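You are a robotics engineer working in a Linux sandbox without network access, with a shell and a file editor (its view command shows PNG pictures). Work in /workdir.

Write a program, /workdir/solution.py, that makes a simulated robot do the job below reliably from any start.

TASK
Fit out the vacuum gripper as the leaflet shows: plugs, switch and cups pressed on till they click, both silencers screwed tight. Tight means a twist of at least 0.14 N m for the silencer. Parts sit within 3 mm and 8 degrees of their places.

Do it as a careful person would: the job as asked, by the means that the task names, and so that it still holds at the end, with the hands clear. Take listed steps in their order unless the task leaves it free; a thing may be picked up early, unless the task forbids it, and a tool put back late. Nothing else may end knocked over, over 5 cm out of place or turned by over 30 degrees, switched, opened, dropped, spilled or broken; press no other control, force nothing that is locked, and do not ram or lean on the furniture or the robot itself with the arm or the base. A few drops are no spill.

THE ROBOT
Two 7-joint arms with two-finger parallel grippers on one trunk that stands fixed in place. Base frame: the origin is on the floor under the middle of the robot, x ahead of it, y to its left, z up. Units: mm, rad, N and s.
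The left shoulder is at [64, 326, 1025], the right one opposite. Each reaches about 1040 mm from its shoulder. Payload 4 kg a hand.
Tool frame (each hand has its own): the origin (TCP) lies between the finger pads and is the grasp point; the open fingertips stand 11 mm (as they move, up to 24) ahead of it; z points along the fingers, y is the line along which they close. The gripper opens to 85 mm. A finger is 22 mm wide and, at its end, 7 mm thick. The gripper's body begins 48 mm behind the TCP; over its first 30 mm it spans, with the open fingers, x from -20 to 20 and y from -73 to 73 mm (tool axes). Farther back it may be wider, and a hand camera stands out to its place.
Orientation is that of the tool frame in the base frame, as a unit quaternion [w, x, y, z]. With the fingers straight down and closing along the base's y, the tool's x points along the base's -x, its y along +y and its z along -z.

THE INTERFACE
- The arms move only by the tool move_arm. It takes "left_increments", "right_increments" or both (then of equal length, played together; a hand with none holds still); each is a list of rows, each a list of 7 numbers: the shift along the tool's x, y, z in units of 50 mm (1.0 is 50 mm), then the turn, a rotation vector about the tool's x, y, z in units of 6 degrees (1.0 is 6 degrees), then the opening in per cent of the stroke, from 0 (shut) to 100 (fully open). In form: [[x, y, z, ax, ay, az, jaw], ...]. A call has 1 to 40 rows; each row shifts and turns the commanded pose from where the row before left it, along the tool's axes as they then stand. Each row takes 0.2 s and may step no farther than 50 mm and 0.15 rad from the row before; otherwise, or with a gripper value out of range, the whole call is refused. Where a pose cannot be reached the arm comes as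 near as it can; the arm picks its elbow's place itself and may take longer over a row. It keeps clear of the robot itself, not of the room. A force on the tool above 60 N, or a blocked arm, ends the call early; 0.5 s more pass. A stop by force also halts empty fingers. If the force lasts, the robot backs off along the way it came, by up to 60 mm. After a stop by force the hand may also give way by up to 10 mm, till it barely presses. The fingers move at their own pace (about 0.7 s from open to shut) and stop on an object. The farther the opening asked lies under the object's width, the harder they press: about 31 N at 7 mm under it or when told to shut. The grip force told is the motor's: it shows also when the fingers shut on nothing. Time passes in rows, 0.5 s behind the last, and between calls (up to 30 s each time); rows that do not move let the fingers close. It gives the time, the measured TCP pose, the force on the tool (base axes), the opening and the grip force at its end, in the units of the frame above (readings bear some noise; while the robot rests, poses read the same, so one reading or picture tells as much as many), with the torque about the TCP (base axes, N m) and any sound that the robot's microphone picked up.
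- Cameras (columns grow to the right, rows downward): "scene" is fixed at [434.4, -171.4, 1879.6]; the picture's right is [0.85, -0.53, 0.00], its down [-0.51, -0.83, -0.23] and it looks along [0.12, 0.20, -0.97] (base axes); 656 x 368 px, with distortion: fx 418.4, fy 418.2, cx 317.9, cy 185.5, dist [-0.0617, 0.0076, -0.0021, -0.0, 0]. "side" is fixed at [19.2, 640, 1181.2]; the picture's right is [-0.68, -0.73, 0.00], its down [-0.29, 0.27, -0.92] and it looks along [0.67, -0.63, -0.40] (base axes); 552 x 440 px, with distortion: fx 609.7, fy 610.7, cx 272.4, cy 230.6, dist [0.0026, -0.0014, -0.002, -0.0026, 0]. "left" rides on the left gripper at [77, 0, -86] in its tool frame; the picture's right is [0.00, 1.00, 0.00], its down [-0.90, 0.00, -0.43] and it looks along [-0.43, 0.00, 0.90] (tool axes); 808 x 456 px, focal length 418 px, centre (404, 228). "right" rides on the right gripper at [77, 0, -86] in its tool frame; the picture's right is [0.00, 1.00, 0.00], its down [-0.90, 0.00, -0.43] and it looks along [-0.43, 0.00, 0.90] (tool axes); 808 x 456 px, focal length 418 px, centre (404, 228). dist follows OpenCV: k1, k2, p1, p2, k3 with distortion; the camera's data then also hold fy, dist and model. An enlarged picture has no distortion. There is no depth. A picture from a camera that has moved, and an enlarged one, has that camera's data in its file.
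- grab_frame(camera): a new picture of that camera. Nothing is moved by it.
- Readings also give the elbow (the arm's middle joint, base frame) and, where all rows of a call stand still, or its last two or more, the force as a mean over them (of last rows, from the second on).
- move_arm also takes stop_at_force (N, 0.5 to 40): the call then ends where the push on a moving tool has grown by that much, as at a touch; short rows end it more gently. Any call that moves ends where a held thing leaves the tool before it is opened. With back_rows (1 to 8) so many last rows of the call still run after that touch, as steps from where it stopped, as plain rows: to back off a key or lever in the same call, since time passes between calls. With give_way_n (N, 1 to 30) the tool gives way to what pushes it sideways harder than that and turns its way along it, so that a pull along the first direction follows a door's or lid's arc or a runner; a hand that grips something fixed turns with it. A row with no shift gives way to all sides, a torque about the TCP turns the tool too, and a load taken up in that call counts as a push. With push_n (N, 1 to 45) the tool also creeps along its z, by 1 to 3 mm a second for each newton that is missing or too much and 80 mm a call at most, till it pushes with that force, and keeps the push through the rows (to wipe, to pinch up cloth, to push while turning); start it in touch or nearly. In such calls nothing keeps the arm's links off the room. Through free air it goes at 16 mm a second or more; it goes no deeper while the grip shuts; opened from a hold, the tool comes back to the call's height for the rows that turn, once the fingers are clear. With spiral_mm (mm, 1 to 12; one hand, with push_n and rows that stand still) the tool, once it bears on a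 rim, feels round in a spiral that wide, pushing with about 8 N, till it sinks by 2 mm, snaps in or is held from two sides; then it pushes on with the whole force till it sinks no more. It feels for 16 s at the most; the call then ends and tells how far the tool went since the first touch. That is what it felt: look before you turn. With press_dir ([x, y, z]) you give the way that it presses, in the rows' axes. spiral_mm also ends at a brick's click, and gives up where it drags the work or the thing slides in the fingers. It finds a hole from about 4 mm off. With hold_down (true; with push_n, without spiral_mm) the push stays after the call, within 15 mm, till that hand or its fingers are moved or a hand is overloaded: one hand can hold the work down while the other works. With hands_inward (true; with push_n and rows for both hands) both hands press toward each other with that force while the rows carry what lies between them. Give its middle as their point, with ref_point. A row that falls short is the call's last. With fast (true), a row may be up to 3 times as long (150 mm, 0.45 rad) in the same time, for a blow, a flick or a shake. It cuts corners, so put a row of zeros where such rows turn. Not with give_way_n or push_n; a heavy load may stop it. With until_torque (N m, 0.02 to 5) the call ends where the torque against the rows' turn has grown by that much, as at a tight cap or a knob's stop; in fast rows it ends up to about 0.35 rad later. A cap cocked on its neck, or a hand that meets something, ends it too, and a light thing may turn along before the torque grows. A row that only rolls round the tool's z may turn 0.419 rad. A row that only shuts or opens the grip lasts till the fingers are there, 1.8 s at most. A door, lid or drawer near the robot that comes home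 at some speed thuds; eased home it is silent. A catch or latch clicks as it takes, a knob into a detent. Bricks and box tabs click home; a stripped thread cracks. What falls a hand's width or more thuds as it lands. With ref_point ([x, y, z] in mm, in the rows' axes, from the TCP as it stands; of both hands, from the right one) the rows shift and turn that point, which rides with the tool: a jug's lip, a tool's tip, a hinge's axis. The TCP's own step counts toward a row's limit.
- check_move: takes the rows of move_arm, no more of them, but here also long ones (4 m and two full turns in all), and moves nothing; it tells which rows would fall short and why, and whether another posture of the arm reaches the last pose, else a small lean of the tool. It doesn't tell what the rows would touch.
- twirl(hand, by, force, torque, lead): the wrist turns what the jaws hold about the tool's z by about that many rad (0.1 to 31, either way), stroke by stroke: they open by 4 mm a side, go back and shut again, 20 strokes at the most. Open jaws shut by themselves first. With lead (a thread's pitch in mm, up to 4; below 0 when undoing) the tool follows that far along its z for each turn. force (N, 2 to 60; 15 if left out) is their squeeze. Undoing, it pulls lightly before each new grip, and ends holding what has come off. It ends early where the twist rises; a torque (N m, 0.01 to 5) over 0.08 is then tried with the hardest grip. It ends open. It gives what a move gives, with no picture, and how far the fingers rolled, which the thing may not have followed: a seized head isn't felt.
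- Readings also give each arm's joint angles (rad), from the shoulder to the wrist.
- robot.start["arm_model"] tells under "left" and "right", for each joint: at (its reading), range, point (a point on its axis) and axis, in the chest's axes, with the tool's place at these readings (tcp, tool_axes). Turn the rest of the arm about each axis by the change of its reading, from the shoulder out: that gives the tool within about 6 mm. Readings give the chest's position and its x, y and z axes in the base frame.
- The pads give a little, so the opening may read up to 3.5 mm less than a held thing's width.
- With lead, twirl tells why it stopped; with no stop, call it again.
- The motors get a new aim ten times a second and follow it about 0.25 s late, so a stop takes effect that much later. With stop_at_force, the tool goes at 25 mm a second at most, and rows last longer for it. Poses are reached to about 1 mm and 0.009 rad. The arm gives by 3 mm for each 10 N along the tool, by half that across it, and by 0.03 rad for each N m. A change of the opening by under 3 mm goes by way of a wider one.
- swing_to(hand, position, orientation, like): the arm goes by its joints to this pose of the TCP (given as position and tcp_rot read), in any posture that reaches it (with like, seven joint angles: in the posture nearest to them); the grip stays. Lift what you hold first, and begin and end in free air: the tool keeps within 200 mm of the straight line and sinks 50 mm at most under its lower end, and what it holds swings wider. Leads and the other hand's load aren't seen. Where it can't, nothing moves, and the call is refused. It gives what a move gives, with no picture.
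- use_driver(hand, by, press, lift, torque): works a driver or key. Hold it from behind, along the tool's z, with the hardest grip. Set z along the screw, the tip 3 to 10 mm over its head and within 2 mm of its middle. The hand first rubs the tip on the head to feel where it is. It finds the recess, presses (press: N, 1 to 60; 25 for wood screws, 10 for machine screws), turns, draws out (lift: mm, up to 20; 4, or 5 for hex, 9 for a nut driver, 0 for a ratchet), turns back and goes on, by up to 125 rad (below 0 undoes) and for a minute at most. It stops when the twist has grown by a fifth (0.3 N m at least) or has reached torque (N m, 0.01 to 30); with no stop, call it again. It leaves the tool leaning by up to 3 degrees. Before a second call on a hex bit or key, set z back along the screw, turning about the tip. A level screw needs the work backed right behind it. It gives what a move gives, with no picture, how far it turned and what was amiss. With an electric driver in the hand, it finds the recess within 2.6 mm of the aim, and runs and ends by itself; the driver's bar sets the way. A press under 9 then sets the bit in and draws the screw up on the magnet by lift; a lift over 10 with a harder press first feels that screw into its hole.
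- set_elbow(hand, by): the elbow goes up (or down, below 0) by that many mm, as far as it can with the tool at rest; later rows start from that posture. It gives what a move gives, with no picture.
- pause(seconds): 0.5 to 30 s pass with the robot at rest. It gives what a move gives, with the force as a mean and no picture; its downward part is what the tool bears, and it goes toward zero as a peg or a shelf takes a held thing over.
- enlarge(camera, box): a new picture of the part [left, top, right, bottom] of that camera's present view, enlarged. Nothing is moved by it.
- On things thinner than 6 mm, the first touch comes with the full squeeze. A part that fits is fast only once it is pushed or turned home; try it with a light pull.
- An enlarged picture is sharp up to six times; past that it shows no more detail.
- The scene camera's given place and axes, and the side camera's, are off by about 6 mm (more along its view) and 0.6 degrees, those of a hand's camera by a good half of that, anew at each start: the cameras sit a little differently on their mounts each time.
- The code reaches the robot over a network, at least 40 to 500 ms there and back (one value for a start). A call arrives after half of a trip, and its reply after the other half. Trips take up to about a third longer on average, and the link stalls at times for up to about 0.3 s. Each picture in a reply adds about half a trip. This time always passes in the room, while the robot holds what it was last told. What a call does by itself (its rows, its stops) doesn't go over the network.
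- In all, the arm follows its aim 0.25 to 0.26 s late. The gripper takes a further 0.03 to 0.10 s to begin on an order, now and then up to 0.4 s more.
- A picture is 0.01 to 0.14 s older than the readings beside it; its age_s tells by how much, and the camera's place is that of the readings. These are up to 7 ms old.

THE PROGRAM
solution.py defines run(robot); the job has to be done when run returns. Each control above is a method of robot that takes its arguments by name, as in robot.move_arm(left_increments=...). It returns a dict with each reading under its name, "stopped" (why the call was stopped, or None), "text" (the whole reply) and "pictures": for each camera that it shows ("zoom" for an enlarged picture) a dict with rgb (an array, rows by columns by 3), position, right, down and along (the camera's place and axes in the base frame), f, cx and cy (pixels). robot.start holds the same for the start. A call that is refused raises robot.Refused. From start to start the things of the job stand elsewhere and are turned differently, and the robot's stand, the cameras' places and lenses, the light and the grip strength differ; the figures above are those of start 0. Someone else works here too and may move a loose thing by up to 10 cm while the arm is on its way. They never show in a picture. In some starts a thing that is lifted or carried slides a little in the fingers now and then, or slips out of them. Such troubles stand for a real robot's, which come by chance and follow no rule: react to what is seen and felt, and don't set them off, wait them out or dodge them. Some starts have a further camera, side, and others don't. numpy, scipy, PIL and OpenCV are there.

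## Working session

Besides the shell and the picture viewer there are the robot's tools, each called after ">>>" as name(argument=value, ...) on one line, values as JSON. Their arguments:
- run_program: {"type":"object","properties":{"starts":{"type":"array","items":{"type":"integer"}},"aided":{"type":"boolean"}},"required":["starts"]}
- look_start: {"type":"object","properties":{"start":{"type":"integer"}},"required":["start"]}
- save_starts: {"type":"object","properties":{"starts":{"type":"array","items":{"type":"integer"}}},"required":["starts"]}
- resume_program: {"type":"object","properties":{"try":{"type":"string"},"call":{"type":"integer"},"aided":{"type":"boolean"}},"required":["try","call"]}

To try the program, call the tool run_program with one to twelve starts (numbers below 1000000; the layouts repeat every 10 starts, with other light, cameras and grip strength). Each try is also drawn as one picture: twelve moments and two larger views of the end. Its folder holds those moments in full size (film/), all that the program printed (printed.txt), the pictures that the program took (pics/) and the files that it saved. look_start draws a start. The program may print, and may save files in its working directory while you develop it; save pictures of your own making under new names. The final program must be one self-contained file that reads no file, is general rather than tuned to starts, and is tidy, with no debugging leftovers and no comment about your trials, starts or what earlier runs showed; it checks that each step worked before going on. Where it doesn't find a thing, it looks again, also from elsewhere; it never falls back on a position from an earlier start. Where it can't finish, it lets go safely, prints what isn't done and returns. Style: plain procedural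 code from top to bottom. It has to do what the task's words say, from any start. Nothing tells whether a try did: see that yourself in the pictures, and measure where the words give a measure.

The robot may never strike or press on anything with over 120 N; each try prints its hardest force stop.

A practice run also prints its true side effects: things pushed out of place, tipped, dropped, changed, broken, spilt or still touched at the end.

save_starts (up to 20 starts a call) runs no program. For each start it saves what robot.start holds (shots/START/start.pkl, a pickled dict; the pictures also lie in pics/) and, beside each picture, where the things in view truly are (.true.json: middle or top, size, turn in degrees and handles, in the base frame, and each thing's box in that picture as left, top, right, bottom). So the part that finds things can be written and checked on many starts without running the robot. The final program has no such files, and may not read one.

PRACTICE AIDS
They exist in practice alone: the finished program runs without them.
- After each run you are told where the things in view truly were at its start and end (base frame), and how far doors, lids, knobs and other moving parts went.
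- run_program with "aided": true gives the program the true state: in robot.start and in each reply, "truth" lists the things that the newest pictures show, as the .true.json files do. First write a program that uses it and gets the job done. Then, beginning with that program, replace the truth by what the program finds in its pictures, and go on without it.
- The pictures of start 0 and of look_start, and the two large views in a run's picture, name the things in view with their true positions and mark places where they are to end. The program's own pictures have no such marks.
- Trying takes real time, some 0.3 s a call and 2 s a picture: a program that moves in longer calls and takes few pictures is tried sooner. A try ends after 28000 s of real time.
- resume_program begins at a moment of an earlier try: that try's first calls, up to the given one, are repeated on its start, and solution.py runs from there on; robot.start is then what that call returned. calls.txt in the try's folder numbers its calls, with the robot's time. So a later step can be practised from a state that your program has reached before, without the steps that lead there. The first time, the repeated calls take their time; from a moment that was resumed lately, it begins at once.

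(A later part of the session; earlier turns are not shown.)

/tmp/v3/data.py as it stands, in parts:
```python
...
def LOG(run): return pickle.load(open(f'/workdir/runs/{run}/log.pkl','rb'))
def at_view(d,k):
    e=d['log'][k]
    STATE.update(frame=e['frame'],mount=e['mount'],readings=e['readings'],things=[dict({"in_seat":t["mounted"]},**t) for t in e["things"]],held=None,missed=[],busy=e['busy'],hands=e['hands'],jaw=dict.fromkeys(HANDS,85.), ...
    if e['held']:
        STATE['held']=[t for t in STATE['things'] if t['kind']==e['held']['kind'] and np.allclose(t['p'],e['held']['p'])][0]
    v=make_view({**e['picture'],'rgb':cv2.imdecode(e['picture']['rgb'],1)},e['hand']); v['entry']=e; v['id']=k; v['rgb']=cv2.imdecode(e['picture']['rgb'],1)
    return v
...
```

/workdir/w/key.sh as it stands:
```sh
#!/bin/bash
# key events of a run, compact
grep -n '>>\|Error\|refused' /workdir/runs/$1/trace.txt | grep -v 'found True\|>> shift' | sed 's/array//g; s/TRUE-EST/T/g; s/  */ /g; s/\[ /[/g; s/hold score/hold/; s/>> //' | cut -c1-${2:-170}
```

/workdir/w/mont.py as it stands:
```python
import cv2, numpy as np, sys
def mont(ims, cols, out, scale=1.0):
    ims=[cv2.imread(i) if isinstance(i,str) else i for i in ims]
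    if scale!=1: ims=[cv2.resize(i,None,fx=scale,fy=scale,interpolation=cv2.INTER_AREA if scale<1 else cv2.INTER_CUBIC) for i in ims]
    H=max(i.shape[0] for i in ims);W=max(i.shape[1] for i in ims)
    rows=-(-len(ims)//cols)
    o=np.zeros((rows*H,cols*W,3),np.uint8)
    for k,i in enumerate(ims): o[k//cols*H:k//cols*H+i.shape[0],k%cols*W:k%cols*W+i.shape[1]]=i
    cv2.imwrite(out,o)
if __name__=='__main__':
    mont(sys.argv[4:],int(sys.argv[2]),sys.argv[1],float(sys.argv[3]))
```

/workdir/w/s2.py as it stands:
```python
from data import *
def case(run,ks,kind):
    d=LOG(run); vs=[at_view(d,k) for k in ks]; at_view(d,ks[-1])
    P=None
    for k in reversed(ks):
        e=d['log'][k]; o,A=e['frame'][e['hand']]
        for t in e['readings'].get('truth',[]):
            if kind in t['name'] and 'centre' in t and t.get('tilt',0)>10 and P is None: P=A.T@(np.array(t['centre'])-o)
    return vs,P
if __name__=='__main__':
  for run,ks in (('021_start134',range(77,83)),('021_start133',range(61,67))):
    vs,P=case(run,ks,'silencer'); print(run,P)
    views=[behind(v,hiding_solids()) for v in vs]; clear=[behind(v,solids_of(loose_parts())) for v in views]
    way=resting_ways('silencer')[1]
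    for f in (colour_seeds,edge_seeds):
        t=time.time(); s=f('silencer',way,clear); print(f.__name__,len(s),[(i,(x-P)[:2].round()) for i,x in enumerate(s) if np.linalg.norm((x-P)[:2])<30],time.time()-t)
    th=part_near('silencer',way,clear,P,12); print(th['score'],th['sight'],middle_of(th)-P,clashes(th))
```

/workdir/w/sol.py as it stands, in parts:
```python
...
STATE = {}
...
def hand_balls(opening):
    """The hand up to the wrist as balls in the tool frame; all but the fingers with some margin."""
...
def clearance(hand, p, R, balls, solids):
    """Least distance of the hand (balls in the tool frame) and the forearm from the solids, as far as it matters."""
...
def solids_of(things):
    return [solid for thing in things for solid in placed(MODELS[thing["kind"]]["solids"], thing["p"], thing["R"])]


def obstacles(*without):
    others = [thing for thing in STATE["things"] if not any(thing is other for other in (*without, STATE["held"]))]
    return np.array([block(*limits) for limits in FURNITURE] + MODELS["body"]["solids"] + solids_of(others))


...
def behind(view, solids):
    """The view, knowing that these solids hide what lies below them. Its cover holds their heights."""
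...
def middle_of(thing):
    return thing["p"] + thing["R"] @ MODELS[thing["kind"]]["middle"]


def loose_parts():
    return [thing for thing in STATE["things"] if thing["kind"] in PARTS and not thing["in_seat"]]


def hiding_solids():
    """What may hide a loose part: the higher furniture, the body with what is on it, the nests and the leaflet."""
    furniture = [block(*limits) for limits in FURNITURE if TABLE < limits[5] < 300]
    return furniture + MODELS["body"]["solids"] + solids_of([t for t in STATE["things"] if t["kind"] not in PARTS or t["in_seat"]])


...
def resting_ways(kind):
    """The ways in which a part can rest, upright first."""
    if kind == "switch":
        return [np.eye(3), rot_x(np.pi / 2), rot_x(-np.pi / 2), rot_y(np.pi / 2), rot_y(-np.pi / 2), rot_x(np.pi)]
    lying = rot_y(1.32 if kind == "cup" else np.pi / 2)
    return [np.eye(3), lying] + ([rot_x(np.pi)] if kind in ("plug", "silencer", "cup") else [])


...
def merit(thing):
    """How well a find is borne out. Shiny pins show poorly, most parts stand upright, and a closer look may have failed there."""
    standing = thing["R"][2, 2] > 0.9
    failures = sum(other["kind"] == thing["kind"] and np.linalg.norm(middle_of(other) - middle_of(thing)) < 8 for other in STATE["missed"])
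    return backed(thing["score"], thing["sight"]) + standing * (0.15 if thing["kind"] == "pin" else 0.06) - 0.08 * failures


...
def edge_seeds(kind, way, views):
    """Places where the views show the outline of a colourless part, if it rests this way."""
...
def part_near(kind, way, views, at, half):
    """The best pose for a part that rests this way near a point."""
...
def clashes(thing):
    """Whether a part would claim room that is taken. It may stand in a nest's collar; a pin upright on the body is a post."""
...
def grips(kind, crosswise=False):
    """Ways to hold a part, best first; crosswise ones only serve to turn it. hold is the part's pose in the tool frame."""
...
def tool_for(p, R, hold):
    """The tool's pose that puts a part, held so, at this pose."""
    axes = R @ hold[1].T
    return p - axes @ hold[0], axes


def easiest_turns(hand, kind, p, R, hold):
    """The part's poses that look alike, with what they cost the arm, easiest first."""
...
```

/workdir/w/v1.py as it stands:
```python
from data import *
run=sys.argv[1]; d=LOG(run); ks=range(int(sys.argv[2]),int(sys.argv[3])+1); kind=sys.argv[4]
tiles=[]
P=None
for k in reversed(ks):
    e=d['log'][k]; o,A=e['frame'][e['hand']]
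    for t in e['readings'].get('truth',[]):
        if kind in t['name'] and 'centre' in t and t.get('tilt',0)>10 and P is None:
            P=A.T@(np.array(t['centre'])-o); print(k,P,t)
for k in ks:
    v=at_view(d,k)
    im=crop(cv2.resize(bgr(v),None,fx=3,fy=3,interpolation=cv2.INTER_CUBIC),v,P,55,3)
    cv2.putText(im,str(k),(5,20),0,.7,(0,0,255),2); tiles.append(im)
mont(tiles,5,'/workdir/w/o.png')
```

```bash
cd /workdir; for r in 140 143; do echo == $r; w/key.sh 022_start$r 190 | grep -v "rise None" | tail -62; done
```

```text
== 140
83:PLAN call 78 plug [-45. -2. 2.] ('plug', ([453., -151., -50.]), 'right', (0, -38), ([8.9, 0. , 39. ]), 'c7.8', 'seat')
98: !! swing_to refused it found no way there; nothing moved
100:TEST DROP plug [-38. -3. 81.]
103:TRAVEL FAILED
105:LOST plug
125:things 6 views; missing {} lea[-79 211]:1.00 lef[-235 -39]:0.86 rig[243 -39]:0.70 cup[-237 -140]:0.86 cup[381 -23]:0.82 cup[226 -166]:0.76 car[-303 -132]:0.75 car[-109 -139]:0.74 swi[308
142:things 13 views; missing {} lea[-79 211]:1.00 lef[-235 -39]:0.86 rig[243 -39]:0.70 cup[227 -166]:0.91 cup[-237 -140]:0.90 cup[381 -24]:0.88 cup[-343 -187]:0.82 car[-303 -132]:0.80 car[-1
143:PLAN call 142 plug [-45. -2. 2.] ('plug', ([9., -36., 8.]), 'right', (0, -90), ([16. , 0. , 20.4]), 'c3.7', 'STAGE [13. -147. -42.]')
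161:hold n90 0.79 T [-0. 0.9 -0.1] tilt 87
166:PLAN call 164 plug [-45. -2. 2.] ('plug', ([13., -147., -42.]), 'left', (0, 38), ([-8.9, 0. , 39. ]), 'c8.9', 'seat')
180: !! swing_to refused it found no way there; nothing moved
185:hold n90 0.64 T [-0.4 -0.2 1.7] tilt 1
203:home home depth 12 off [-0.3 -0.3 -1.9] ['snap']
209:rise -2.0 score 0.92 T [-0.6 -0.5 -0. ] tilt 0
211:PLAN call 203 switch [-12. -46. 1.5] ('switch', ([308., 8., -36.]), 'right', (1, -90), ([23. , 0. , 13.4]), 'c1.9', 'STAGE [11. -144. -36.]')
228:hold n90 0.86 
233:PLAN call 224 switch [-12. -46. 1.5] ('switch', ([11., -144., -36.]), 'right', (1, -38), ([12.6, 0. , 34.6]), 'c4.9', 'STAGE [120. -160. -50.]')
249:hold n90 0.65 
254:PLAN call 244 switch [-12. -46. 1.5] ('switch', ([120., -160., -50.]), 'right', (0, 0), ([0. , 0. , 35.9]), 'c0.8', 'seat')
267:TEST DROP switch [50. -84. 90.]
270:TRAVEL FAILED
272:LOST switch
291:things 6 views; missing {} lea[-79 211]:1.00 lef[-235 -39]:0.86 rig[243 -39]:0.70 cup[-237 -140]:0.91 cup[381 -23]:0.83 cup[227 -165]:0.76 car[-109 -139]:0.76 car[-303 -132]:0.75 cup[-34
308:things 13 views; missing {} lea[-79 211]:1.00 lef[-235 -39]:0.86 rig[243 -39]:0.70 cup[-237 -140]:0.92 cup[227 -166]:0.89 cup[381 -23]:0.86 cup[-343 -187]:0.84 car[-303 -132]:0.77 car[-1
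309:PLAN call 304 switch [-12. -46. 1.5] ('switch', ([39., -232., -36.]), 'right', (3, -90), ([23. , 0. , 13.4]), 'c1.4', 'STAGE [12. -124. -36.]')
324:hold n90 0.80 
329:PLAN call 323 switch [-12. -46. 1.5] ('switch', ([12., -124., -36.]), 'right', (3, -38), ([12.6, 0. , 37.6]), 'c5.3', 'seat')
343:TEST DROP switch [-49. -107. 49.]
346:TRAVEL FAILED
349:LOST switch
368:things 6 views; missing {} lea[-79 211]:1.00 lef[-235 -39]:0.86 rig[243 -39]:0.70 cup[-237 -141]:0.91 cup[381 -23]:0.83 cup[226 -166]:0.76 car[-303 -132]:0.74 car[-109 -139]:0.69 swi[-22
385:things 13 views; missing {} lea[-79 211]:1.00 lef[-235 -39]:0.86 rig[243 -39]:0.70 cup[-237 -141]:0.93 cup[227 -166]:0.89 cup[381 -23]:0.88 cup[-343 -187]:0.83 car[-303 -132]:0.78 car[-1
386:PLAN call 385 switch [-12. -46. 1.5] ('switch', ([-22., -151., -29.]), 'right', (2, -90), ([27. , 0. , 14.9]), 'c0.9', 'STAGE [73. -103. -29.]')
402:hold n90 0.85 
407:PLAN call 405 switch [-12. -46. 1.5] ('switch', ([72., -104., -29.]), 'left', (0, 45), ([-19.1, 0. , 34. ]), 'c4.3', 'seat')
424:hold n90 0.83 
430:home home depth 12.0 off [-0.3 -0.1 -0.2] ['snap']
437:rise 0.0 score 0.62 
439:PLAN call 432 pin [-104. 0. 0.] ('pin', ([-219., 128., -50.]), 'left', (0, 20), ([-13.9, 0. , 45.7]), 'c2.2', 'seat')
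453:TEST DROP pin [-129. 42. 86.]
456:TRAVEL FAILED
458:LOST pin
476:things 6 views; missing {} lea[-79 211]:1.00 lef[-235 -39]:0.86 rig[243 -39]:0.70 cup[-237 -141]:0.87 cup[381 -23]:0.83 car[-303 -132]:0.77 cup[226 -166]:0.76 car[-109 -139]:0.75 cup[-34
493:things 13 views; missing {} lea[-79 211]:1.00 lef[-235 -39]:0.86 rig[243 -39]:0.70 cup[-237 -141]:0.90 cup[227 -166]:0.90 cup[381 -23]:0.88 cup[-343 -187]:0.84 car[-303 -132]:0.78 car[-1
494:PLAN call 492 pin [-104. 0. 0.] ('pin', ([-162., 42., -44.]), 'left', (0, 110), ([-22.1, 0. , 17.4]), 'c8.5', 'STAGE [9. -140. -44.]')
511:hold n90 0.30 T [-4.4 8. -0.3] tilt 90
516:PLAN call 513 pin [-104. 0. 0.] ('pin', ([9., -140., -44.]), 'left', (0, 38), ([-9.9, 0. , 43.4]), 'c9.0', 'seat')
530:TEST DROP pin [17. -134. 143.]
533:TRAVEL FAILED
535:LOST pin
553:things 6 views; missing {} lea[-79 211]:1.00 lef[-235 -39]:0.86 rig[243 -39]:0.70 cup[-237 -140]:0.87 cup[381 -23]:0.84 cup[226 -166]:0.75 car[-303 -132]:0.75 car[-109 -139]:0.70 cup[-34
570:things 13 views; missing {} lea[-79 211]:1.00 lef[-235 -39]:0.86 rig[243 -39]:0.70 cup[227 -166]:0.92 cup[-237 -140]:0.91 cup[381 -23]:0.88 cup[-343 -187]:0.85 car[-303 -132]:0.79 car[-1
571:PLAN call 573 pin [-104. 0. 0.] ('pin', ([-41., -120., -44.]), 'right', (0, 45), ([-12.5, 0. , 41. ]), 'c7.0', 'STAGE [40. -160. -50.]')
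587:hold n90 0.49 T [-0.1 0.3 2. ] tilt 0
592:PLAN call 593 pin [-104. 0. 0.] ('pin', ([40., -159., -50.]), 'left', (0, 10), ([-5. , 0. , 47.1]), 'c2.2', 'seat')
611:hold n90 0.65 T [0. 0.4 0.2] tilt 1
619:home home depth 16 off [-0.1 -0.2 -0.2] []
626:rise 0.0 score 0.50 T [-0.6 -0.5 -0. ] tilt 0
628:PLAN call 624 pin [104. 0. 0.] None
642:things 6 views; missing {} lea[-79 211]:1.00 lef[-235 -39]:0.86 rig[243 -39]:0.70 cup[381 -23]:0.85 cup[-237 -141]:0.83 car[-303 -132]:0.77 car[-109 -139]:0.65 cup[226 -166]:0.61 sle[140
659:things 13 views; missing {} lea[-79 211]:1.00 lef[-235 -39]:0.86 rig[243 -39]:0.70 cup[-237 -141]:0.90 cup[227 -166]:0.89 cup[381 -23]:0.89 car[-303 -132]:0.79 cup[-343 -187]:0.78 car[-1
660:PLAN call 666 pin [104. 0. 0.] None
== 143
124:TRAVEL FAILED
126:LOST plug
146:things 6 views; missing {'silencer': 1} lea[-17 168]:0.90 lef[-235 -39]:0.84 rig[235 -40]:0.73 cup[117 -153]:0.95 cup[321 100]:0.92 cup[-128 -131]:0.90 cup[236 -167]:0.87 car[-182 -118]:
163:things 13 views; missing {} lea[-17 168]:0.90 lef[-235 -39]:0.84 rig[235 -40]:0.73 cup[117 -153]:0.95 cup[-128 -131]:0.94 cup[321 100]:0.92 cup[235 -167]:0.90 car[-106 -182]:0.77 car[-18
164:PLAN call 174 plug [50. -50. 2.] ('plug', ([170., -9., -42.]), 'right', (0, -90), ([16. , 0. , 22.4]), 'c6.6', 'STAGE [14. -146. -42.]')
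179:hold n90 0.83 T [-0.2 0.8 0.6] tilt 89
184:PLAN call 193 plug [50. -50. 2.] ('plug', ([14., -146., -42.]), 'left', (0, 38), ([-8.9, 0. , 39. ]), 'c8.8', 'seat')
200:TEST DROP plug [11. -123. 67.]
203:TRAVEL FAILED
206:LOST plug
224:things 6 views; missing {'silencer': 1} lea[-17 168]:0.90 lef[-235 -39]:0.84 rig[235 -40]:0.73 cup[118 -153]:0.93 cup[-128 -131]:0.92 cup[321 100]:0.89 car[-183 -118]:0.78 cup[236 -167]:
241:things 13 views; missing {} lea[-17 168]:0.90 lef[-235 -39]:0.84 rig[235 -40]:0.73 cup[-128 -131]:0.95 cup[118 -153]:0.93 cup[321 100]:0.92 cup[235 -167]:0.92 car[-106 -182]:0.81 car[-18
242:PLAN call 256 plug [50. -50. 2.] ('plug', ([-90., -122., -42.]), 'right', (0, -90), ([21. , 0. , 22.4]), 'c6.2', 'STAGE [14. -146. -42.]')
256:TEST DROP plug [-46. -128. 95.]
259:TRAVEL FAILED
261:LOST plug
280:things 6 views; missing {'silencer': 1} lea[-17 168]:0.90 lef[-235 -39]:0.84 rig[235 -40]:0.73 cup[-127 -131]:0.94 cup[118 -153]:0.94 cup[321 100]:0.92 cup[236 -167]:0.88 car[-183 -118]:
297:things 13 views; missing {} lea[-17 168]:0.90 lef[-235 -39]:0.84 rig[235 -40]:0.73 cup[-128 -131]:0.96 cup[118 -153]:0.95 cup[321 100]:0.90 cup[235 -167]:0.89 car[-183 -118]:0.74 car[-10
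298:PLAN call 317 plug [50. -50. 2.] ('plug', ([31., -162., -42.]), 'right', (0, 90), ([-12. , 0. , 20.4]), 'c3.5', 'STAGE [-215. -146. -42.]')
314:hold n90 0.78 T [0.7 1.4 0.3] tilt 89
319:PLAN call 337 plug [50. -50. 2.] ('plug', ([-214., -145., -42.]), 'right', (0, 38), ([-8.9, 0. , 39. ]), 'c8.6', 'seat')
334: !! swing_to refused it found no way there; nothing moved
339:hold n90 0.64 T [0.1 0.3 -0.5] tilt 0
347:home home depth 12 off [1.1 0.5 0. ] ['snap']
354:rise -2.5 score 0.95 T [0.1 0.9 -0.5] tilt 0
356:PLAN call 368 plug [-45. -2. 2.] ('plug', ([260., -112., -42.]), 'right', ('ends', -1), ([0. , -15. , 20.7]), 'c4.8', 'STAGE [14. -146. -42.]')
370:TEST DROP plug [133. -112. 94.]
373:TRAVEL FAILED
376:LOST plug
391:things 6 views; missing {'silencer': 1} lea[-17 168]:0.90 lef[-235 -39]:0.84 rig[235 -40]:0.73 cup[118 -153]:0.94 cup[-128 -131]:0.94 cup[321 100]:0.92 cup[236 -167]:0.88 car[-183 -118]:
408:things 13 views; missing {} lea[-17 168]:0.90 lef[-235 -39]:0.84 rig[235 -40]:0.73 cup[-128 -131]:0.96 cup[118 -153]:0.94 cup[321 100]:0.92 cup[235 -167]:0.91 car[-106 -182]:0.75 car[-18
409:PLAN call 428 plug [-45. -2. 2.] ('plug', ([133., -111., -42.]), 'right', ('ends', -1), ([0. , -15. , 20.7]), 'c5.0', 'STAGE [14. -146. -42.]')
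425:hold n90 0.78 T [0.4 0.6 -0.6] tilt 89
430:PLAN call 448 plug [-45. -2. 2.] ('plug', ([14., -146., -42.]), 'left', (0, 38), ([-8.9, 0. , 39. ]), 'c8.8', 'seat')
448:hold n90 0.56 T [-0.8 0.2 0.7] tilt 1
455:home home depth 12 off [-0. 1.2 -1. ] ['snap']
462:rise -1.0 score 0.94 T [-0.3 0.9 -0.1] tilt 0
464:PLAN call 477 switch [-12. -46. 1.5] ('switch', ([190., 46., -50.]), 'right', (2, 10), ([-4.7, 0. , 38.5]), 'c1.9', 'seat')
481:hold n90 0.94 
487:home home depth 12.0 off [0.9 0.2 -0.3] ['snap']
495:rise 1.0 score 0.78 
497:PLAN call 505 pin [-104. 0. 0.] ('pin', ([-18., -162., -50.]), 'right', (0, 10), ([-5. , 0. , 47.1]), 'c1.4', 'seat')
512:hold n90 0.71 T [-0.5 1. -0.8] tilt 0
518:home home depth 16 off [0.4 0.3 -0.1] []
525:rise 0.0 score 0.66 T [1.1 0.8 -0.5] tilt 0
527:PLAN call 530 pin [104. 0. 0.] ('pin', ([-358., -79., -50.]), 'right', (0, 30), ([-18.5, 0. , 43.6]), 'c3.2', 'seat')
541:TEST DROP pin [91. 4. 86.]
544:TRAVEL FAILED
546:LOST pin
566:things 6 views; missing {'silencer': 1} lea[-17 168]:0.90 lef[-235 -39]:0.84 rig[235 -40]:0.73 cup[118 -153]:0.94 cup[-128 -131]:0.92 cup[321 101]:0.92 cup[236 -167]:0.88 car[-183 -118]:
583:things 13 views; missing {} lea[-17 168]:0.90 lef[-235 -39]:0.84 rig[235 -40]:0.73 cup[-128 -131]:0.96 cup[118 -153]:0.94 cup[321 100]:0.93 cup[235 -167]:0.92 car[-106 -182]:0.73 car[-18
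584:PLAN call 592 pin [104. 0. 0.] ('sleeve', ([49., -123., -50.]), 'right', (0, 0), ([0. , 0. , 30.3]), 'c0.0', 'STAGE [-40. -140. -50.]')
600:hold n90 0.90 T [-0.5 0.3 -0.4] tilt 0
605:PLAN call 612 pin [104. 0. 0.] ('pin', ([63., -88., -44.]), 'right', ('ends', -1), ([-6. , -23. , 18.8]), 'c9.5', 'STAGE [-10. -139. -44.]')
611:PICK FAILED
612:PLAN call 617 pin [104. 0. 0.] ('pin', ([109., -89., -44.]), 'right', ('ends', 1), ([-6. , 23. , 18.8]), 'c9.5', 'STAGE [31. -139. -44.]')
625:PICK FAILED
644:things 6 views; missing {'silencer': 1} lea[-17 168]:0.90 lef[-235 -39]:0.84 rig[235 -40]:0.73 cup[321 100]:0.92 cup[-128 -131]:0.92 cup[117 -153]:0.91 cup[236 -167]:0.87 car[-182 -118]:
661:things 13 views; missing {} lea[-17 168]:0.90 lef[-235 -39]:0.84 rig[235 -40]:0.73 cup[-128 -131]:0.96 cup[321 100]:0.91 cup[117 -153]:0.91 cup[235 -167]:0.90 car[-182 -118]:0.69 car[-10
662:PLAN call 673 pin [104. 0. 0.] ('pin', ([61., -94., -44.]), 'right', ('ends', -1), ([6. , -23. , 18.8]), 'c7.9', 'STAGE [-212. -139. -44.]')
668:PICK FAILED
669:PLAN call 678 pin [104. 0. 0.] None
```

```bash
cd /workdir; for r in 142 146 149; do echo == $r; w/key.sh 022_start$r 330 | grep -v "rise None" | tail -18; done
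```

```text
== 142
1236:things 6 views; missing {} lea[-61 169]:0.98 lef[-219 -13]:0.81 rig[235 -40]:0.73 cup[380 1]:0.79 cup[142 -178]:0.77 cup[46 -133]L:0.78 cup[42 -15]L:0.69
1237:PLAN call 1163 cup [-100. 52. 30.] ('cup', ([142., -178., -50.]), 'left', (0, 20), ([-10.9, 0. , 41.1]), 'c1.8', 'seat')
1253:hold n90 0.89 T [1.2 1.6 -0.4] tilt 0
1261:home home depth 12 off [0.3 0.5 0.5] ['snap']
1268:rise -2.5 score 0.86 T [1.1 1.1 -0.1] tilt 0
1270:PLAN call 1191 cup [100. 52. 30.] ('cup', ([380., 1., -50.]), 'right', (0, 10), ([-5.6, 0. , 42.5]), 'c1.3', 'seat')
1287:hold n90 0.96 T [0.1 0.4 0.3] tilt 1
1293:home home depth 12 off [1.1 1.6 0.1] ['snap']
1302:rise -2.5 score 0.89 T [1.3 0.6 -0.4] tilt 0
1304:PLAN call 1220 cup [-100. -52. 30.] ('cup', ([46., -133., -16.]), 'right', (0, 135), ([-2.8, 0. , 15.4]), 'c6.1', 'STAGE [-132. -174. -33.]')
1321:hold n90 0.77 T [0.4 0.5 0.8] tilt 76
1326:PLAN call 1241 cup [-100. -52. 30.] ('cup', ([-131., -174., -39.]), 'left', (0, 38), ([-19.7, 0. , 39.2]), 'c3.7', 'seat')
1344:hold n90 0.77 T [-0. 0.7 0.2] tilt 1
1350:home home depth 12 off [0.7 0.4 -0.4] ['snap']
1357:rise -1.5 score 0.78 T [1.1 1.1 -0.1] tilt 0
1359:PLAN call 1269 cup [100. -52. 30.] None
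1373:things 6 views; missing {} lea[-61 169]:0.98 lef[-219 -13]:0.81 rig[235 -40]:0.73 cup[42 -15]L:0.70
1374:PLAN call 1288 cup [100. -52. 30.] None
== 146
174:home home depth 16 off [-0.9 0.3 0.4] []
182:rise -0.5 score 0.62 T [-0.3 -1.6 0.2] tilt 0
184:PLAN call 164 pin [104. 0. 0.] ('pin', ([-115., -154., -50.]), 'right', (0, 0), ([0. , 0. , 44.5]), 'c1.1', 'seat')
201:hold n90 0.64 T [0.3 -0.8 -0.1] tilt 0
207:home home depth 16 off [-0. 0.3 -0. ] []
214:rise -0.5 score 0.61 T [-0.4 -1.6 0.2] tilt 0
216:PLAN call 191 cartridge [-45. 48. 0.] ('cartridge', ([3., -183., -50.]), 'right', (0, -10), ([6.4, 0. , 56.9]), 'c1.9', 'seat')
229:TEST DROP cartridge [-13. -101. 93.]
232:TRAVEL FAILED
234:LOST cartridge
251:things 6 views; missing {} lea[58 199]:1.00 lef[-234 -39]:0.90 rig[251 -50]:0.77 cup[-245 -147]:0.95 cup[-53 -96]:0.85 cup[-337 -20]:0.83 cup[391 -89]:0.82 car[-341 107]:0.78 car[19 -94]L:0.74 sle[157 58]:0.89 sle[-129 -106]:0.86 sil[-271 56]:0.84 sle[210 145]:0.82 sil[285 126]:0.81 sle[-319 -147]:0.76
252:PLAN call 226 cartridge [-45. 48. 0.] ('cartridge', ([-341., 107., -50.]), 'right', (0, 0), ([0. , 0. , 55.5]), 'c1.0', 'seat')
267:hold n90 0.90 T [-0.2 -0.6 0.1] tilt 0
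273:home home depth 26 off [-0.4 0. -0.1] []
280:rise -1.5 score 0.68 T [0.1 -1.5 0.2] tilt 0
282:PLAN call 251 cartridge [15. 48. 0.] None
295:things 6 views; missing {} lea[58 199]:1.00 lef[-234 -39]:0.90 rig[251 -50]:0.77 cup[-53 -96]:0.85 cup[391 -89]:0.84 cup[-245 -147]:0.83 cup[-337 -20]:0.80 car[19 -94]L:0.72 sle[-129 -106]:0.90 sle[210 145]:0.89 sle[157 58]:0.88 sil[-270 56]:0.85 sil[285 126]:0.82 sle[-318 -147]:0.71
296:PLAN call 269 cartridge [15. 48. 0.] None
== 149
134:hold n90 0.89 T [0.1 0.5 -1.5] tilt 2
138:home home depth 12 off [-1.1 0.2 1.6] ['snap']
144:rise 0.5 score 0.77 T [-0.7 -0. 0.2] tilt 0
146:PLAN call 142 switch [-12. -46. 1.5] ('switch', ([349., -116., -50.]), 'right', (2, -20), ([9.2, 0. , 37.2]), 'c2.3', 'seat')
162:hold n90 0.88 
174:home home depth 12.0 off [1.9 -0.4 -0.7] ['snap']
179:rise 0.5 score 0.69 
181:PLAN call 172 pin [-104. 0. 0.] ('pin', ([-113., -120., -50.]), 'right', (0, 0), ([0. , 0. , 44.5]), 'c1.1', 'seat')
196:hold n90 0.66 T [-0.7 1.3 0.1] tilt 0
202:home home depth 16 off [-1. -0.6 -0.2] []
210:rise -0.5 score 0.62 T [-1.1 0.8 0.2] tilt 0
212:PLAN call 198 pin [104. 0. 0.] ('pin', ([-152., -115., -50.]), 'right', (0, 0), ([0. , 0. , 44.5]), 'c1.0', 'seat')
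225:TEST DROP pin [55. -9. 85.]
228:TRAVEL FAILED
230:LOST pin
247:things 6 views; missing {'silencer': 1} lea[53 181]:0.99 lef[-235 -39]:0.89 rig[235 -40]:0.78 cup[93 -134]:0.87 cup[-306 -168]:0.84 cup[18 -143]:0.84 car[-254 66]:0.80 car[-376 51]:0.79 sle[-373 -107]:0.92 sle[365 87]:0.92 sle[-12 121]:0.86 sil[210 -135]:0.67 sle[110 -192]:0.66 pin[52 -13]L:0.62 cup[-79 -188]:0.45
262:things 13 views; missing {} lea[53 181]:0.99 lef[-235 -39]:0.89 rig[235 -40]:0.78 cup[93 -134]:0.87 cup[-306 -168]:0.86 cup[17 -143]:0.84 car[-254 66]:0.80 car[-376 50]:0.80 cup[-79 -188]:0.67 sle[365 87]:0.90 sle[-373 -107]:0.90 sle[110 -193]:0.85 sle[-12 121]:0.83 sil[210 -135]:0.82 sil[-369 -212]:0.66 pin[89 177]L:0.45
263:PLAN call 254 pin [104. 0. 0.] None
```

```bash
cd /workdir; sed -n 603,672p runs/022_start143/trace.txt | grep -v " sw \|view\| mo . .*g0  F.*T [^{]*$" | cut -c1-210; cd w; cat > p4.py <<'E'
from data import *
def last(run,kind):
    d=LOG(run); v=at_view(d,len(d['log'])-1); STATE['held']=None
    STATE['things']=[dict({'in_seat':t['mounted']},**t) for t in pickle.loads(d['snaps'][-1][1])['things']] if False else STATE['things']
    return d,[t for t in loose_parts() if t['kind']==kind]
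if __name__=='__main__':
  for run,kind in (('022_start146','cartridge'),('022_start142','cup'),('022_start143','pin')):
    d,ths=last(run,kind); th=ths[0]; print(run,middle_of(th),th['R'][:,2],STATE['hands'],[(t['kind'],t['p'].round()) for t in loose_parts() if np.linalg.norm(t['p']-th['p'])<150])
    solids=obstacles(*loose_parts()); best={}
    for cw in (False,True):
      for g in grips(kind,cw):
        for h in STATE['hands']:
            for e,axes in easiest_turns(h,kind,th['p'],th['R'],g['hold']):
                at,R=tool_for(th['p'],axes,g['hold']); c=clearance(h,at,R,hand_balls(g['width']+6),solids)
                key=(cw,g['family'])
                if c>best.get(key,(-99,))[0]: best[key]=(round(c,1),h,round(e,1),g['hold'][0].round(1),R[:,2].round(2))
    for k,b in sorted(best.items(),key=lambda kb:-kb[1][0])[:6]: print('   ',k,b)
E
python3 p4.py
```

```text
>> PLAN call 612 pin [104.   0.   0.] ('pin', array([ 63., -88., -44.]), 'right', ('ends', -1), array([ -6. , -23. ,  18.8]), 'c9.5', 'STAGE [ -10. -139.  -44.]')
>> found True pin [108.9 -88.6 -44.2] score 0.32 sight 1.00 TRUE-EST [-15.8 103.   49.5] tilt 90
>> PICK FAILED
>> PLAN call 617 pin [104.   0.   0.] ('pin', array([109., -89., -44.]), 'right', ('ends', 1), array([-6. , 23. , 18.8]), 'c9.5', 'STAGE [  31. -139.  -44.]')
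>> found True pin [115.2 -88.8 -44.3] score 0.30 sight 1.00 TRUE-EST [-22.1 102.6  49.5] tilt 90
  #622 t1829.8 mo r [ 92.9 -97.5  -9.2] y90 l30 op 58.4 g0  F [ 0.1  0.2 -0.3] T [-0.01  0.01  0.  ] {'stop_at_force': 8} 
>> found True pin [116.2 -85.7 -44.3] score 0.14 sight 1.00 TRUE-EST [-23.1  99.6  49.5] tilt 90
  #625 t1834.6 mo r [ 93.4 -89.8 -24.6] y90 l30 op 58.4 g0  F [ 0.  -0.2  0. ] T [ 0.01 -0.01 -0.01] {'stop_at_force': 8} 
  #626 t1836.4 mo r [ 93.4 -89.8 -24.3] y90 l30 op 0.1 g25  F [-0.2  0.1  0.6] T [-0.03 -0.01 -0.03]  
>> PICK FAILED
>> shift [-0.03  0.17] met 0.71
>> rise None score 0.10 TRUE-EST [-33.9  13.9 -17.5] tilt 90
>> PLAN call 673 pin [104.   0.   0.] ('pin', array([ 61., -94., -44.]), 'right', ('ends', -1), array([  6. , -23. ,  18.8]), 'c7.9', 'STAGE [-212. -139.  -44.]')
>> found True pin [ 68.  -82.7 -43.9] score 0.32 sight 0.33 TRUE-EST [-20.7  99.5  49.5] tilt 90
>> PICK FAILED
>> PLAN call 678 pin [104.   0.   0.] None
022_start146 [ 44.1  -88.82 -43.  ] [ 0.98  0.2  -0.03] ['right'] [('cup', array([-53., -96., -50.])), ('cartridge', array([ 19., -94., -42.])), ('sleeve', array([-129., -106.,  -50.]))]
    (True, (0, 145)) (-4.8, 'right', np.float64(6.7), array([-18.3,   0. ,   5.7]), array([ 0.73,  0.44, -0.52]))
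    (True, (0, 70)) (-4.9, 'right', np.float64(2.0), array([-8.9,  0. , 28.6]), array([-0.41,  0.16, -0.9 ]))
    (True, (0, -145)) (-7.8, 'right', np.float64(6.3), array([18.3,  0. ,  5.7]), array([ 0.73,  0.44, -0.52]))
    (True, ('ends', -1)) (-8.0, 'right', np.float64(0.1), array([  6. , -26. ,  12.7]), array([-0.03, -0.01, -1.  ]))
    (True, (0, 90)) (-8.8, 'right', np.float64(0.4), array([-10. ,   0. ,  22.5]), array([-0.03, -0.01, -1.  ]))
    (True, (0, -90)) (-8.8, 'right', np.float64(0.5), array([10. ,  0. , 22.5]), array([-0.03, -0.01, -1.  ]))
022_start142 [ 25.36 -14.18  15.21] [-0.96  0.07  0.27] ['right', 'left'] [('cup', array([ 42., -15.,  11.]))]
    (True, (0, 90)) (-1.0, 'right', np.float64(0.4), array([-4. ,  0. , 18.3]), array([-0.27,  0.02, -0.96]))
    (True, (0, -90)) (-1.0, 'right', np.float64(0.5), array([ 4. ,  0. , 18.3]), array([-0.27,  0.02, -0.96]))
    (True, (0, 70)) (-1.2, 'right', np.float64(0.7), array([ 0.2,  0. , 19.6]), array([ 0.08, -0.01, -1.  ]))
    (True, (0, -70)) (-1.2, 'right', np.float64(0.9), array([-0.2,  0. , 19.6]), array([ 0.08, -0.01, -1.  ]))
    (True, (0, 110)) (-3.3, 'right', np.float64(0.7), array([-22.1,   0. ,   6. ]), array([-0.58,  0.04, -0.81]))
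    (True, (0, -110)) (-3.3, 'right', np.float64(0.6), array([22.1,  0. ,  6. ]), array([-0.58,  0.04, -0.81]))
022_start143 [ 83.56 -93.06 -44.  ] [ 1.    0.02 -0.  ] ['right', 'left'] [('cup', array([ 117., -153.,  -50.])), ('sleeve', array([ -40., -140.,  -50.])), ('pin', array([ 61., -94., -44.]))]
    (True, ('ends', 1)) (3.2, 'right', np.float64(0.7), array([ 4. , 23. , 18.8]), array([-0.01,  0.26, -0.97]))
    (True, ('ends', -1)) (3.2, 'right', np.float64(0.2), array([ -4. , -23. ,  18.8]), array([-0.01,  0.26, -0.97]))
    (True, (0, 90)) (0.4, 'left', np.float64(1.8), array([-7. ,  0. , 22.5]), array([-0.01,  0.26, -0.97]))
    (True, (0, -90)) (0.4, 'left', np.float64(2.2), array([ 7. ,  0. , 22.5]), array([-0.01,  0.26, -0.97]))
    (True, (0, 110)) (-1.3, 'left', np.float64(1.9), array([-22.1,   0. ,  17.4]), array([ 0.33,  0.25, -0.91]))
    (True, (0, -110)) (-1.3, 'left', np.float64(2.1), array([22.1,  0. , 17.4]), array([ 0.33,  0.25, -0.91]))
```

```bash
cd /workdir/w; grep -n "view" ../runs/022_start143/trace.txt | sed -n '138,170p' | awk '{printf "%s:%s ",$1,$3}'; echo; grep -n "view" ../runs/022_start149/trace.txt | tail -15 | awk '{printf "%s:%s ",$1,$3}'; python3 v1.py 022_start143 154 168 pin; cp o.png o2.png;  python3 v1.py 022_start149 52 64 pin
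```

```text
500::126 503::127 507::128 511::129 523::130 530::131 533::132 538::133 549::134 553::135 556::136 559::137 561::138 563::139 565::140 566:>>:6 568::141 572::142 574::143 576::144 578::145 580::146 582::147 583:>>:13 587::148 590::149 595::150 599::151 608::152 615::153 618::154 627::155 631::156 
236::52 238::53 240::54 242::55 244::56 246::57 247:>>:6 249::58 251::59 253::60 255::61 257::62 259::63 261::64 262:>>:13 168 [70.1  13.86  5.53] {'name': 'locating pin', 'centre': [733.0, -155.0, 796.0], 'size': [12.0, 12.0, 46.0], 'yaw': 157.0, 'tilt': 90, 'foot_top_z': [789.0, 803.0]}
64 [ 39.15 -33.16   6.2 ] {'name': 'locating pin', 'centre': [503.0, -539.0, 796.0], 'size': [12.0, 12.0, 46.0], 'yaw': 17.0, 'tilt': 90, 'foot_top_z': [788.0, 804.0]}
```

View /workdir/w/o2.png

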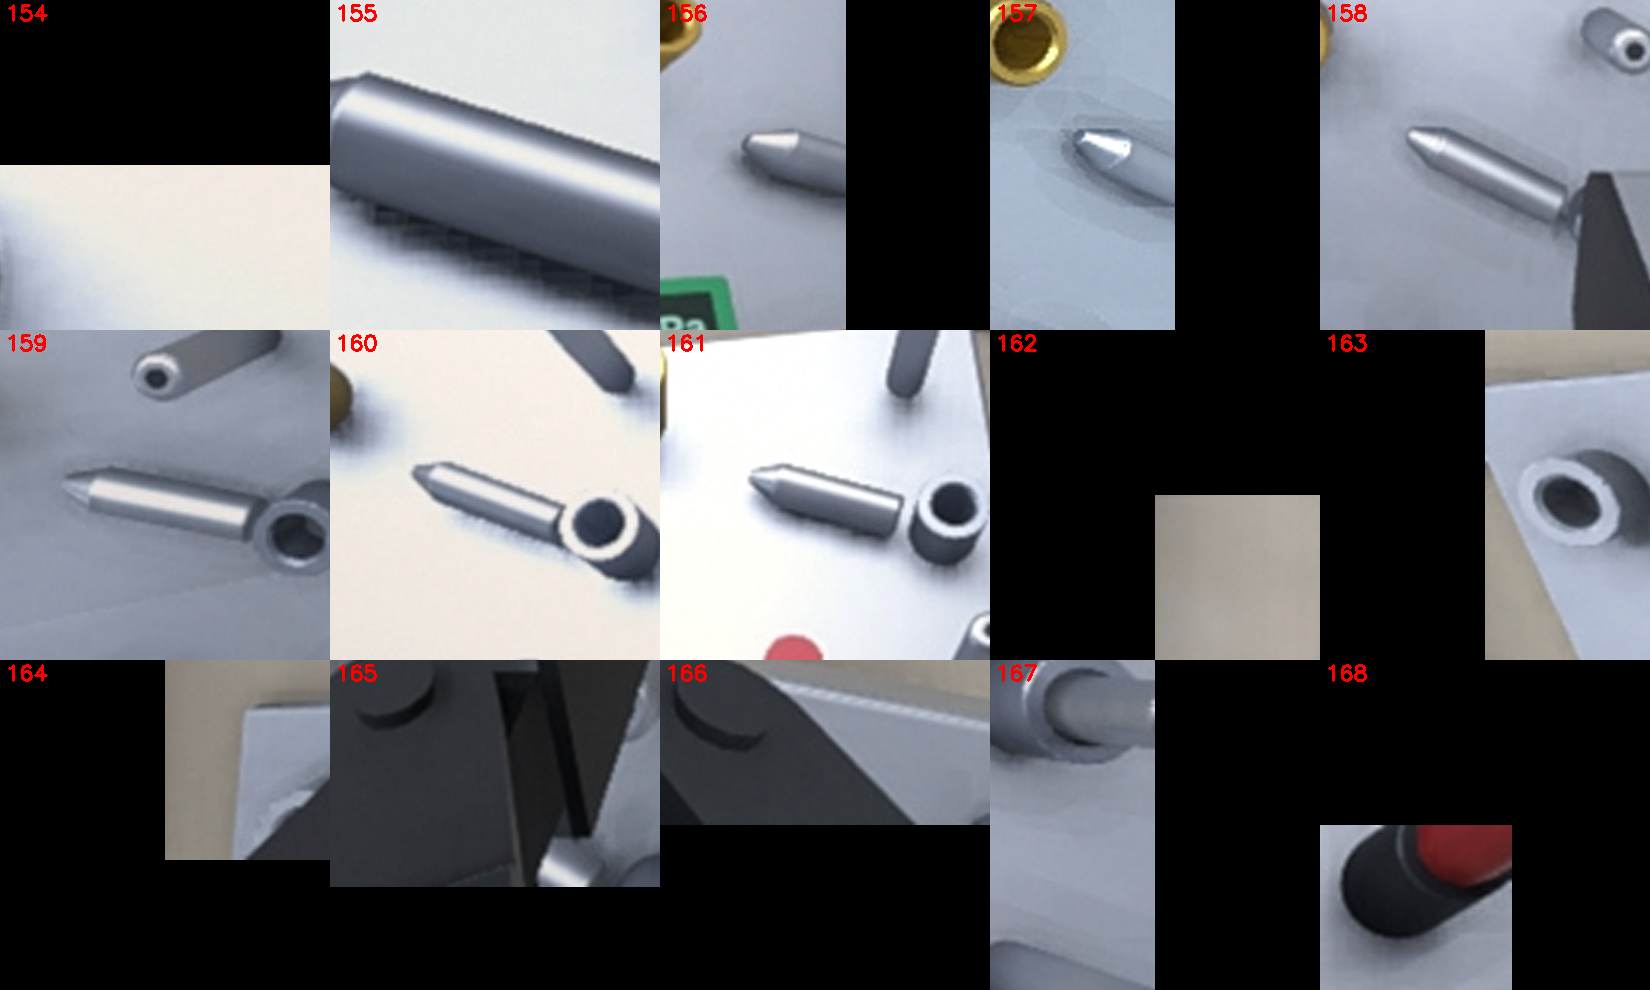

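View /workdir/w/o.png

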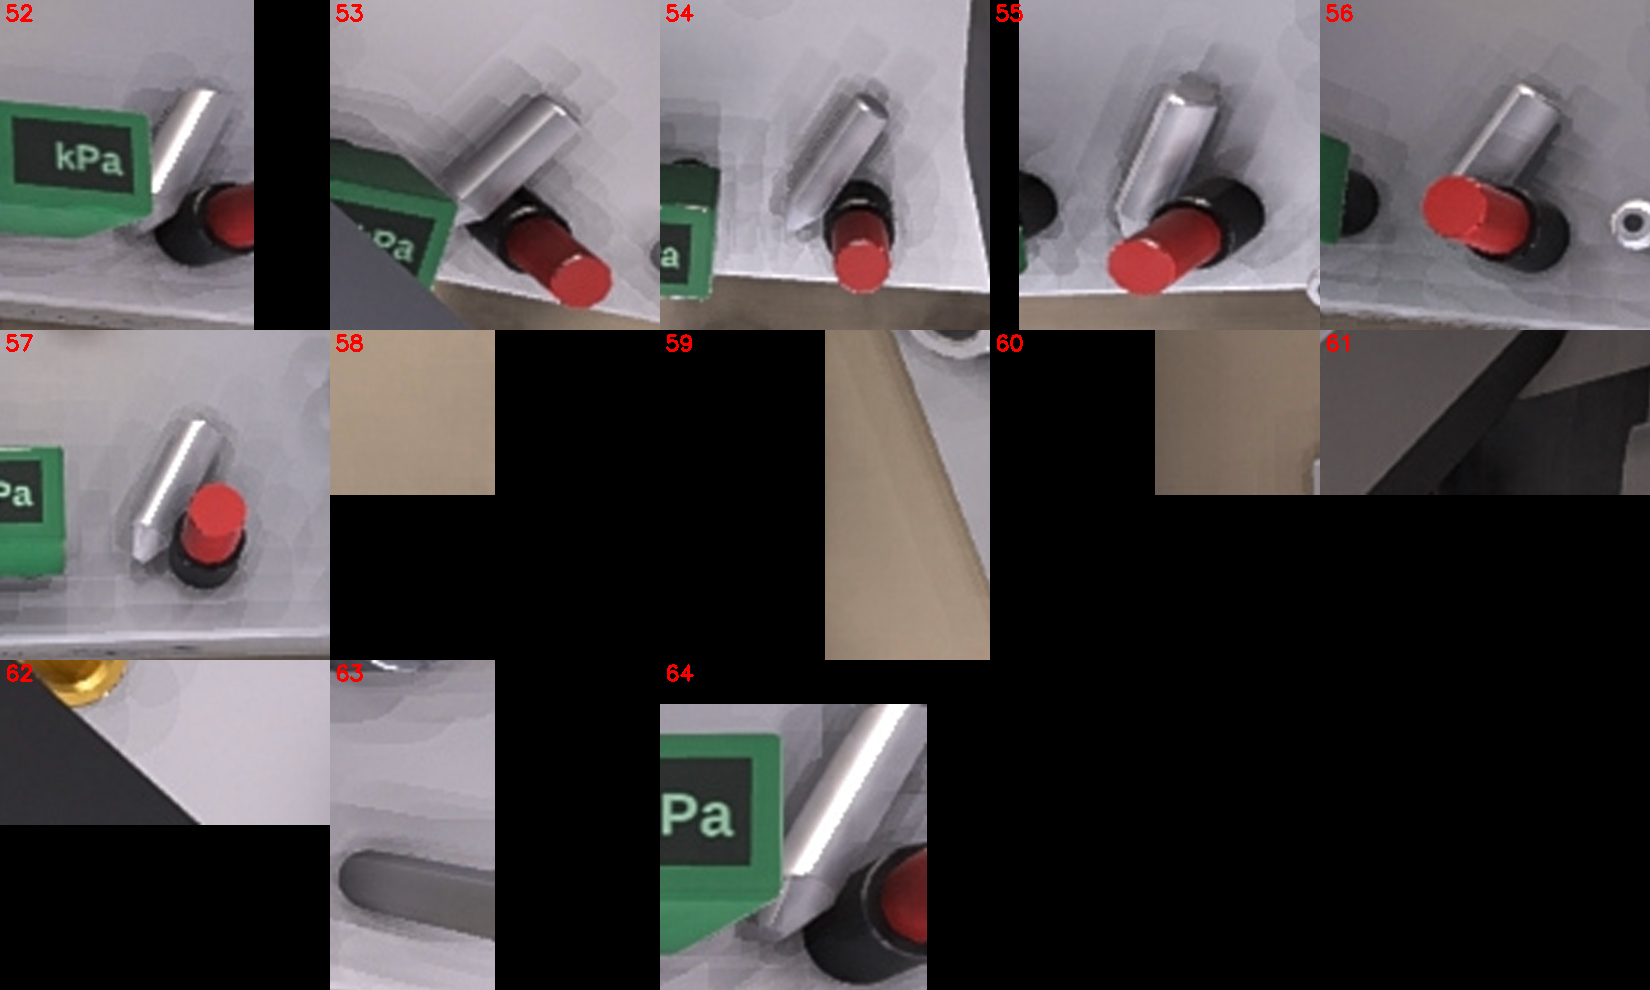

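```bash
cd /workdir/w; cat > s4.py <<'E'
from s2 import *
for run,ks in (('022_start143',range(135,141)),('022_start143',range(135,148)),('022_start143',range(154,169)),('022_start149',range(52,58)),('022_start149',range(52,65))):
    vs,P=case(run,ks,'pin'); print(run,P); STATE['held']=None
    STATE['things']=[t for t in STATE['things'] if t['kind']!='pin' or t['mounted']]
    views=[behind(v,hiding_solids()) for v in vs]; clear=[behind(v,solids_of(loose_parts())) for v in views]
    way=resting_ways('pin')[1]
    t=time.time(); s=edge_seeds('pin',way,clear); print(len(s),[(i,(x-P)[:2].round()) for i,x in enumerate(s) if np.linalg.norm((x-P)[:2])<30],time.time()-t)
    th=part_near('pin',way,clear,P,12); print('  true',th['score'],th['sight'],middle_of(th)-P,clashes(th))
    tr=[part_near('pin',way,clear,x,12) for x in s]
    print('  ',[(middle_of(t)[:2].round().tolist(),round(float(merit(t)),2),bool(clashes(t))) for t in sorted(tr,key=lambda t:-merit(t))[:5]])
E
python3 s4.py
```

```text
022_start143 [70.1  13.86  5.53]
16 [(0, array([-3., -3.]))] 6.671226978302002
  true 0.655853669755078 3.2736044657097283 [ 6.65 -4.29  0.47] True
   [([77.0, 9.0], 0.65, True), ([244.0, -90.0], 0.56, False), ([82.0, -89.0], 0.51, False), ([33.0, -89.0], 0.5, False), ([-0.0, -92.0], 0.48, False)]
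022_start143 [70.1  13.86  5.53]
16 [(0, array([-3., -3.]))] 10.6445631980896
  true 0.655853669755078 3.2736044657097283 [ 6.65 -4.29  0.47] True
   [([77.0, 9.0], 0.65, True), ([241.0, -68.0], 0.52, True), ([85.0, -88.0], 0.52, False), ([85.0, -90.0], 0.49, False), ([30.0, -89.0], 0.48, False)]
022_start143 [70.1  13.86  5.53]
16 [(0, array([-3., -5.]))] 10.957127809524536
  true 0.6994116122979445 4.663247863247864 [-0.2  -1.46  0.47] False
   [([70.0, 12.0], 0.71, False), ([237.0, -68.0], 0.53, True), ([29.0, -89.0], 0.45, False), ([-46.0, -93.0], 0.43, False), ([-4.0, -89.0], 0.42, False)]
022_start149 [ 39.15 -33.16   6.2 ]
16 [(4, array([1., 7.]))] 9.12459945678711
  true 0.6156271462957146 3.4837939250403047 [ 1.77 -0.14 -0.2 ] False
   [([41.0, -33.0], 0.62, False), ([-13.0, -68.0], 0.52, False), ([239.0, -90.0], 0.46, False), ([-274.0, -93.0], 0.44, True), ([62.0, 177.0], 0.42, True)]
022_start149 [ 39.15 -33.16   6.2 ]
16 [(4, array([1., 7.]))] 10.01675295829773
  true 0.6372690066494627 3.533791208791209 [ 1.78 -0.06 -0.2 ] False
   [([48.0, -34.0], 0.54, True), ([115.0, 177.0], 0.47, False), ([62.0, 178.0], 0.45, True), ([218.0, 183.0], 0.45, True), ([-273.0, -93.0], 0.43, True)]
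```

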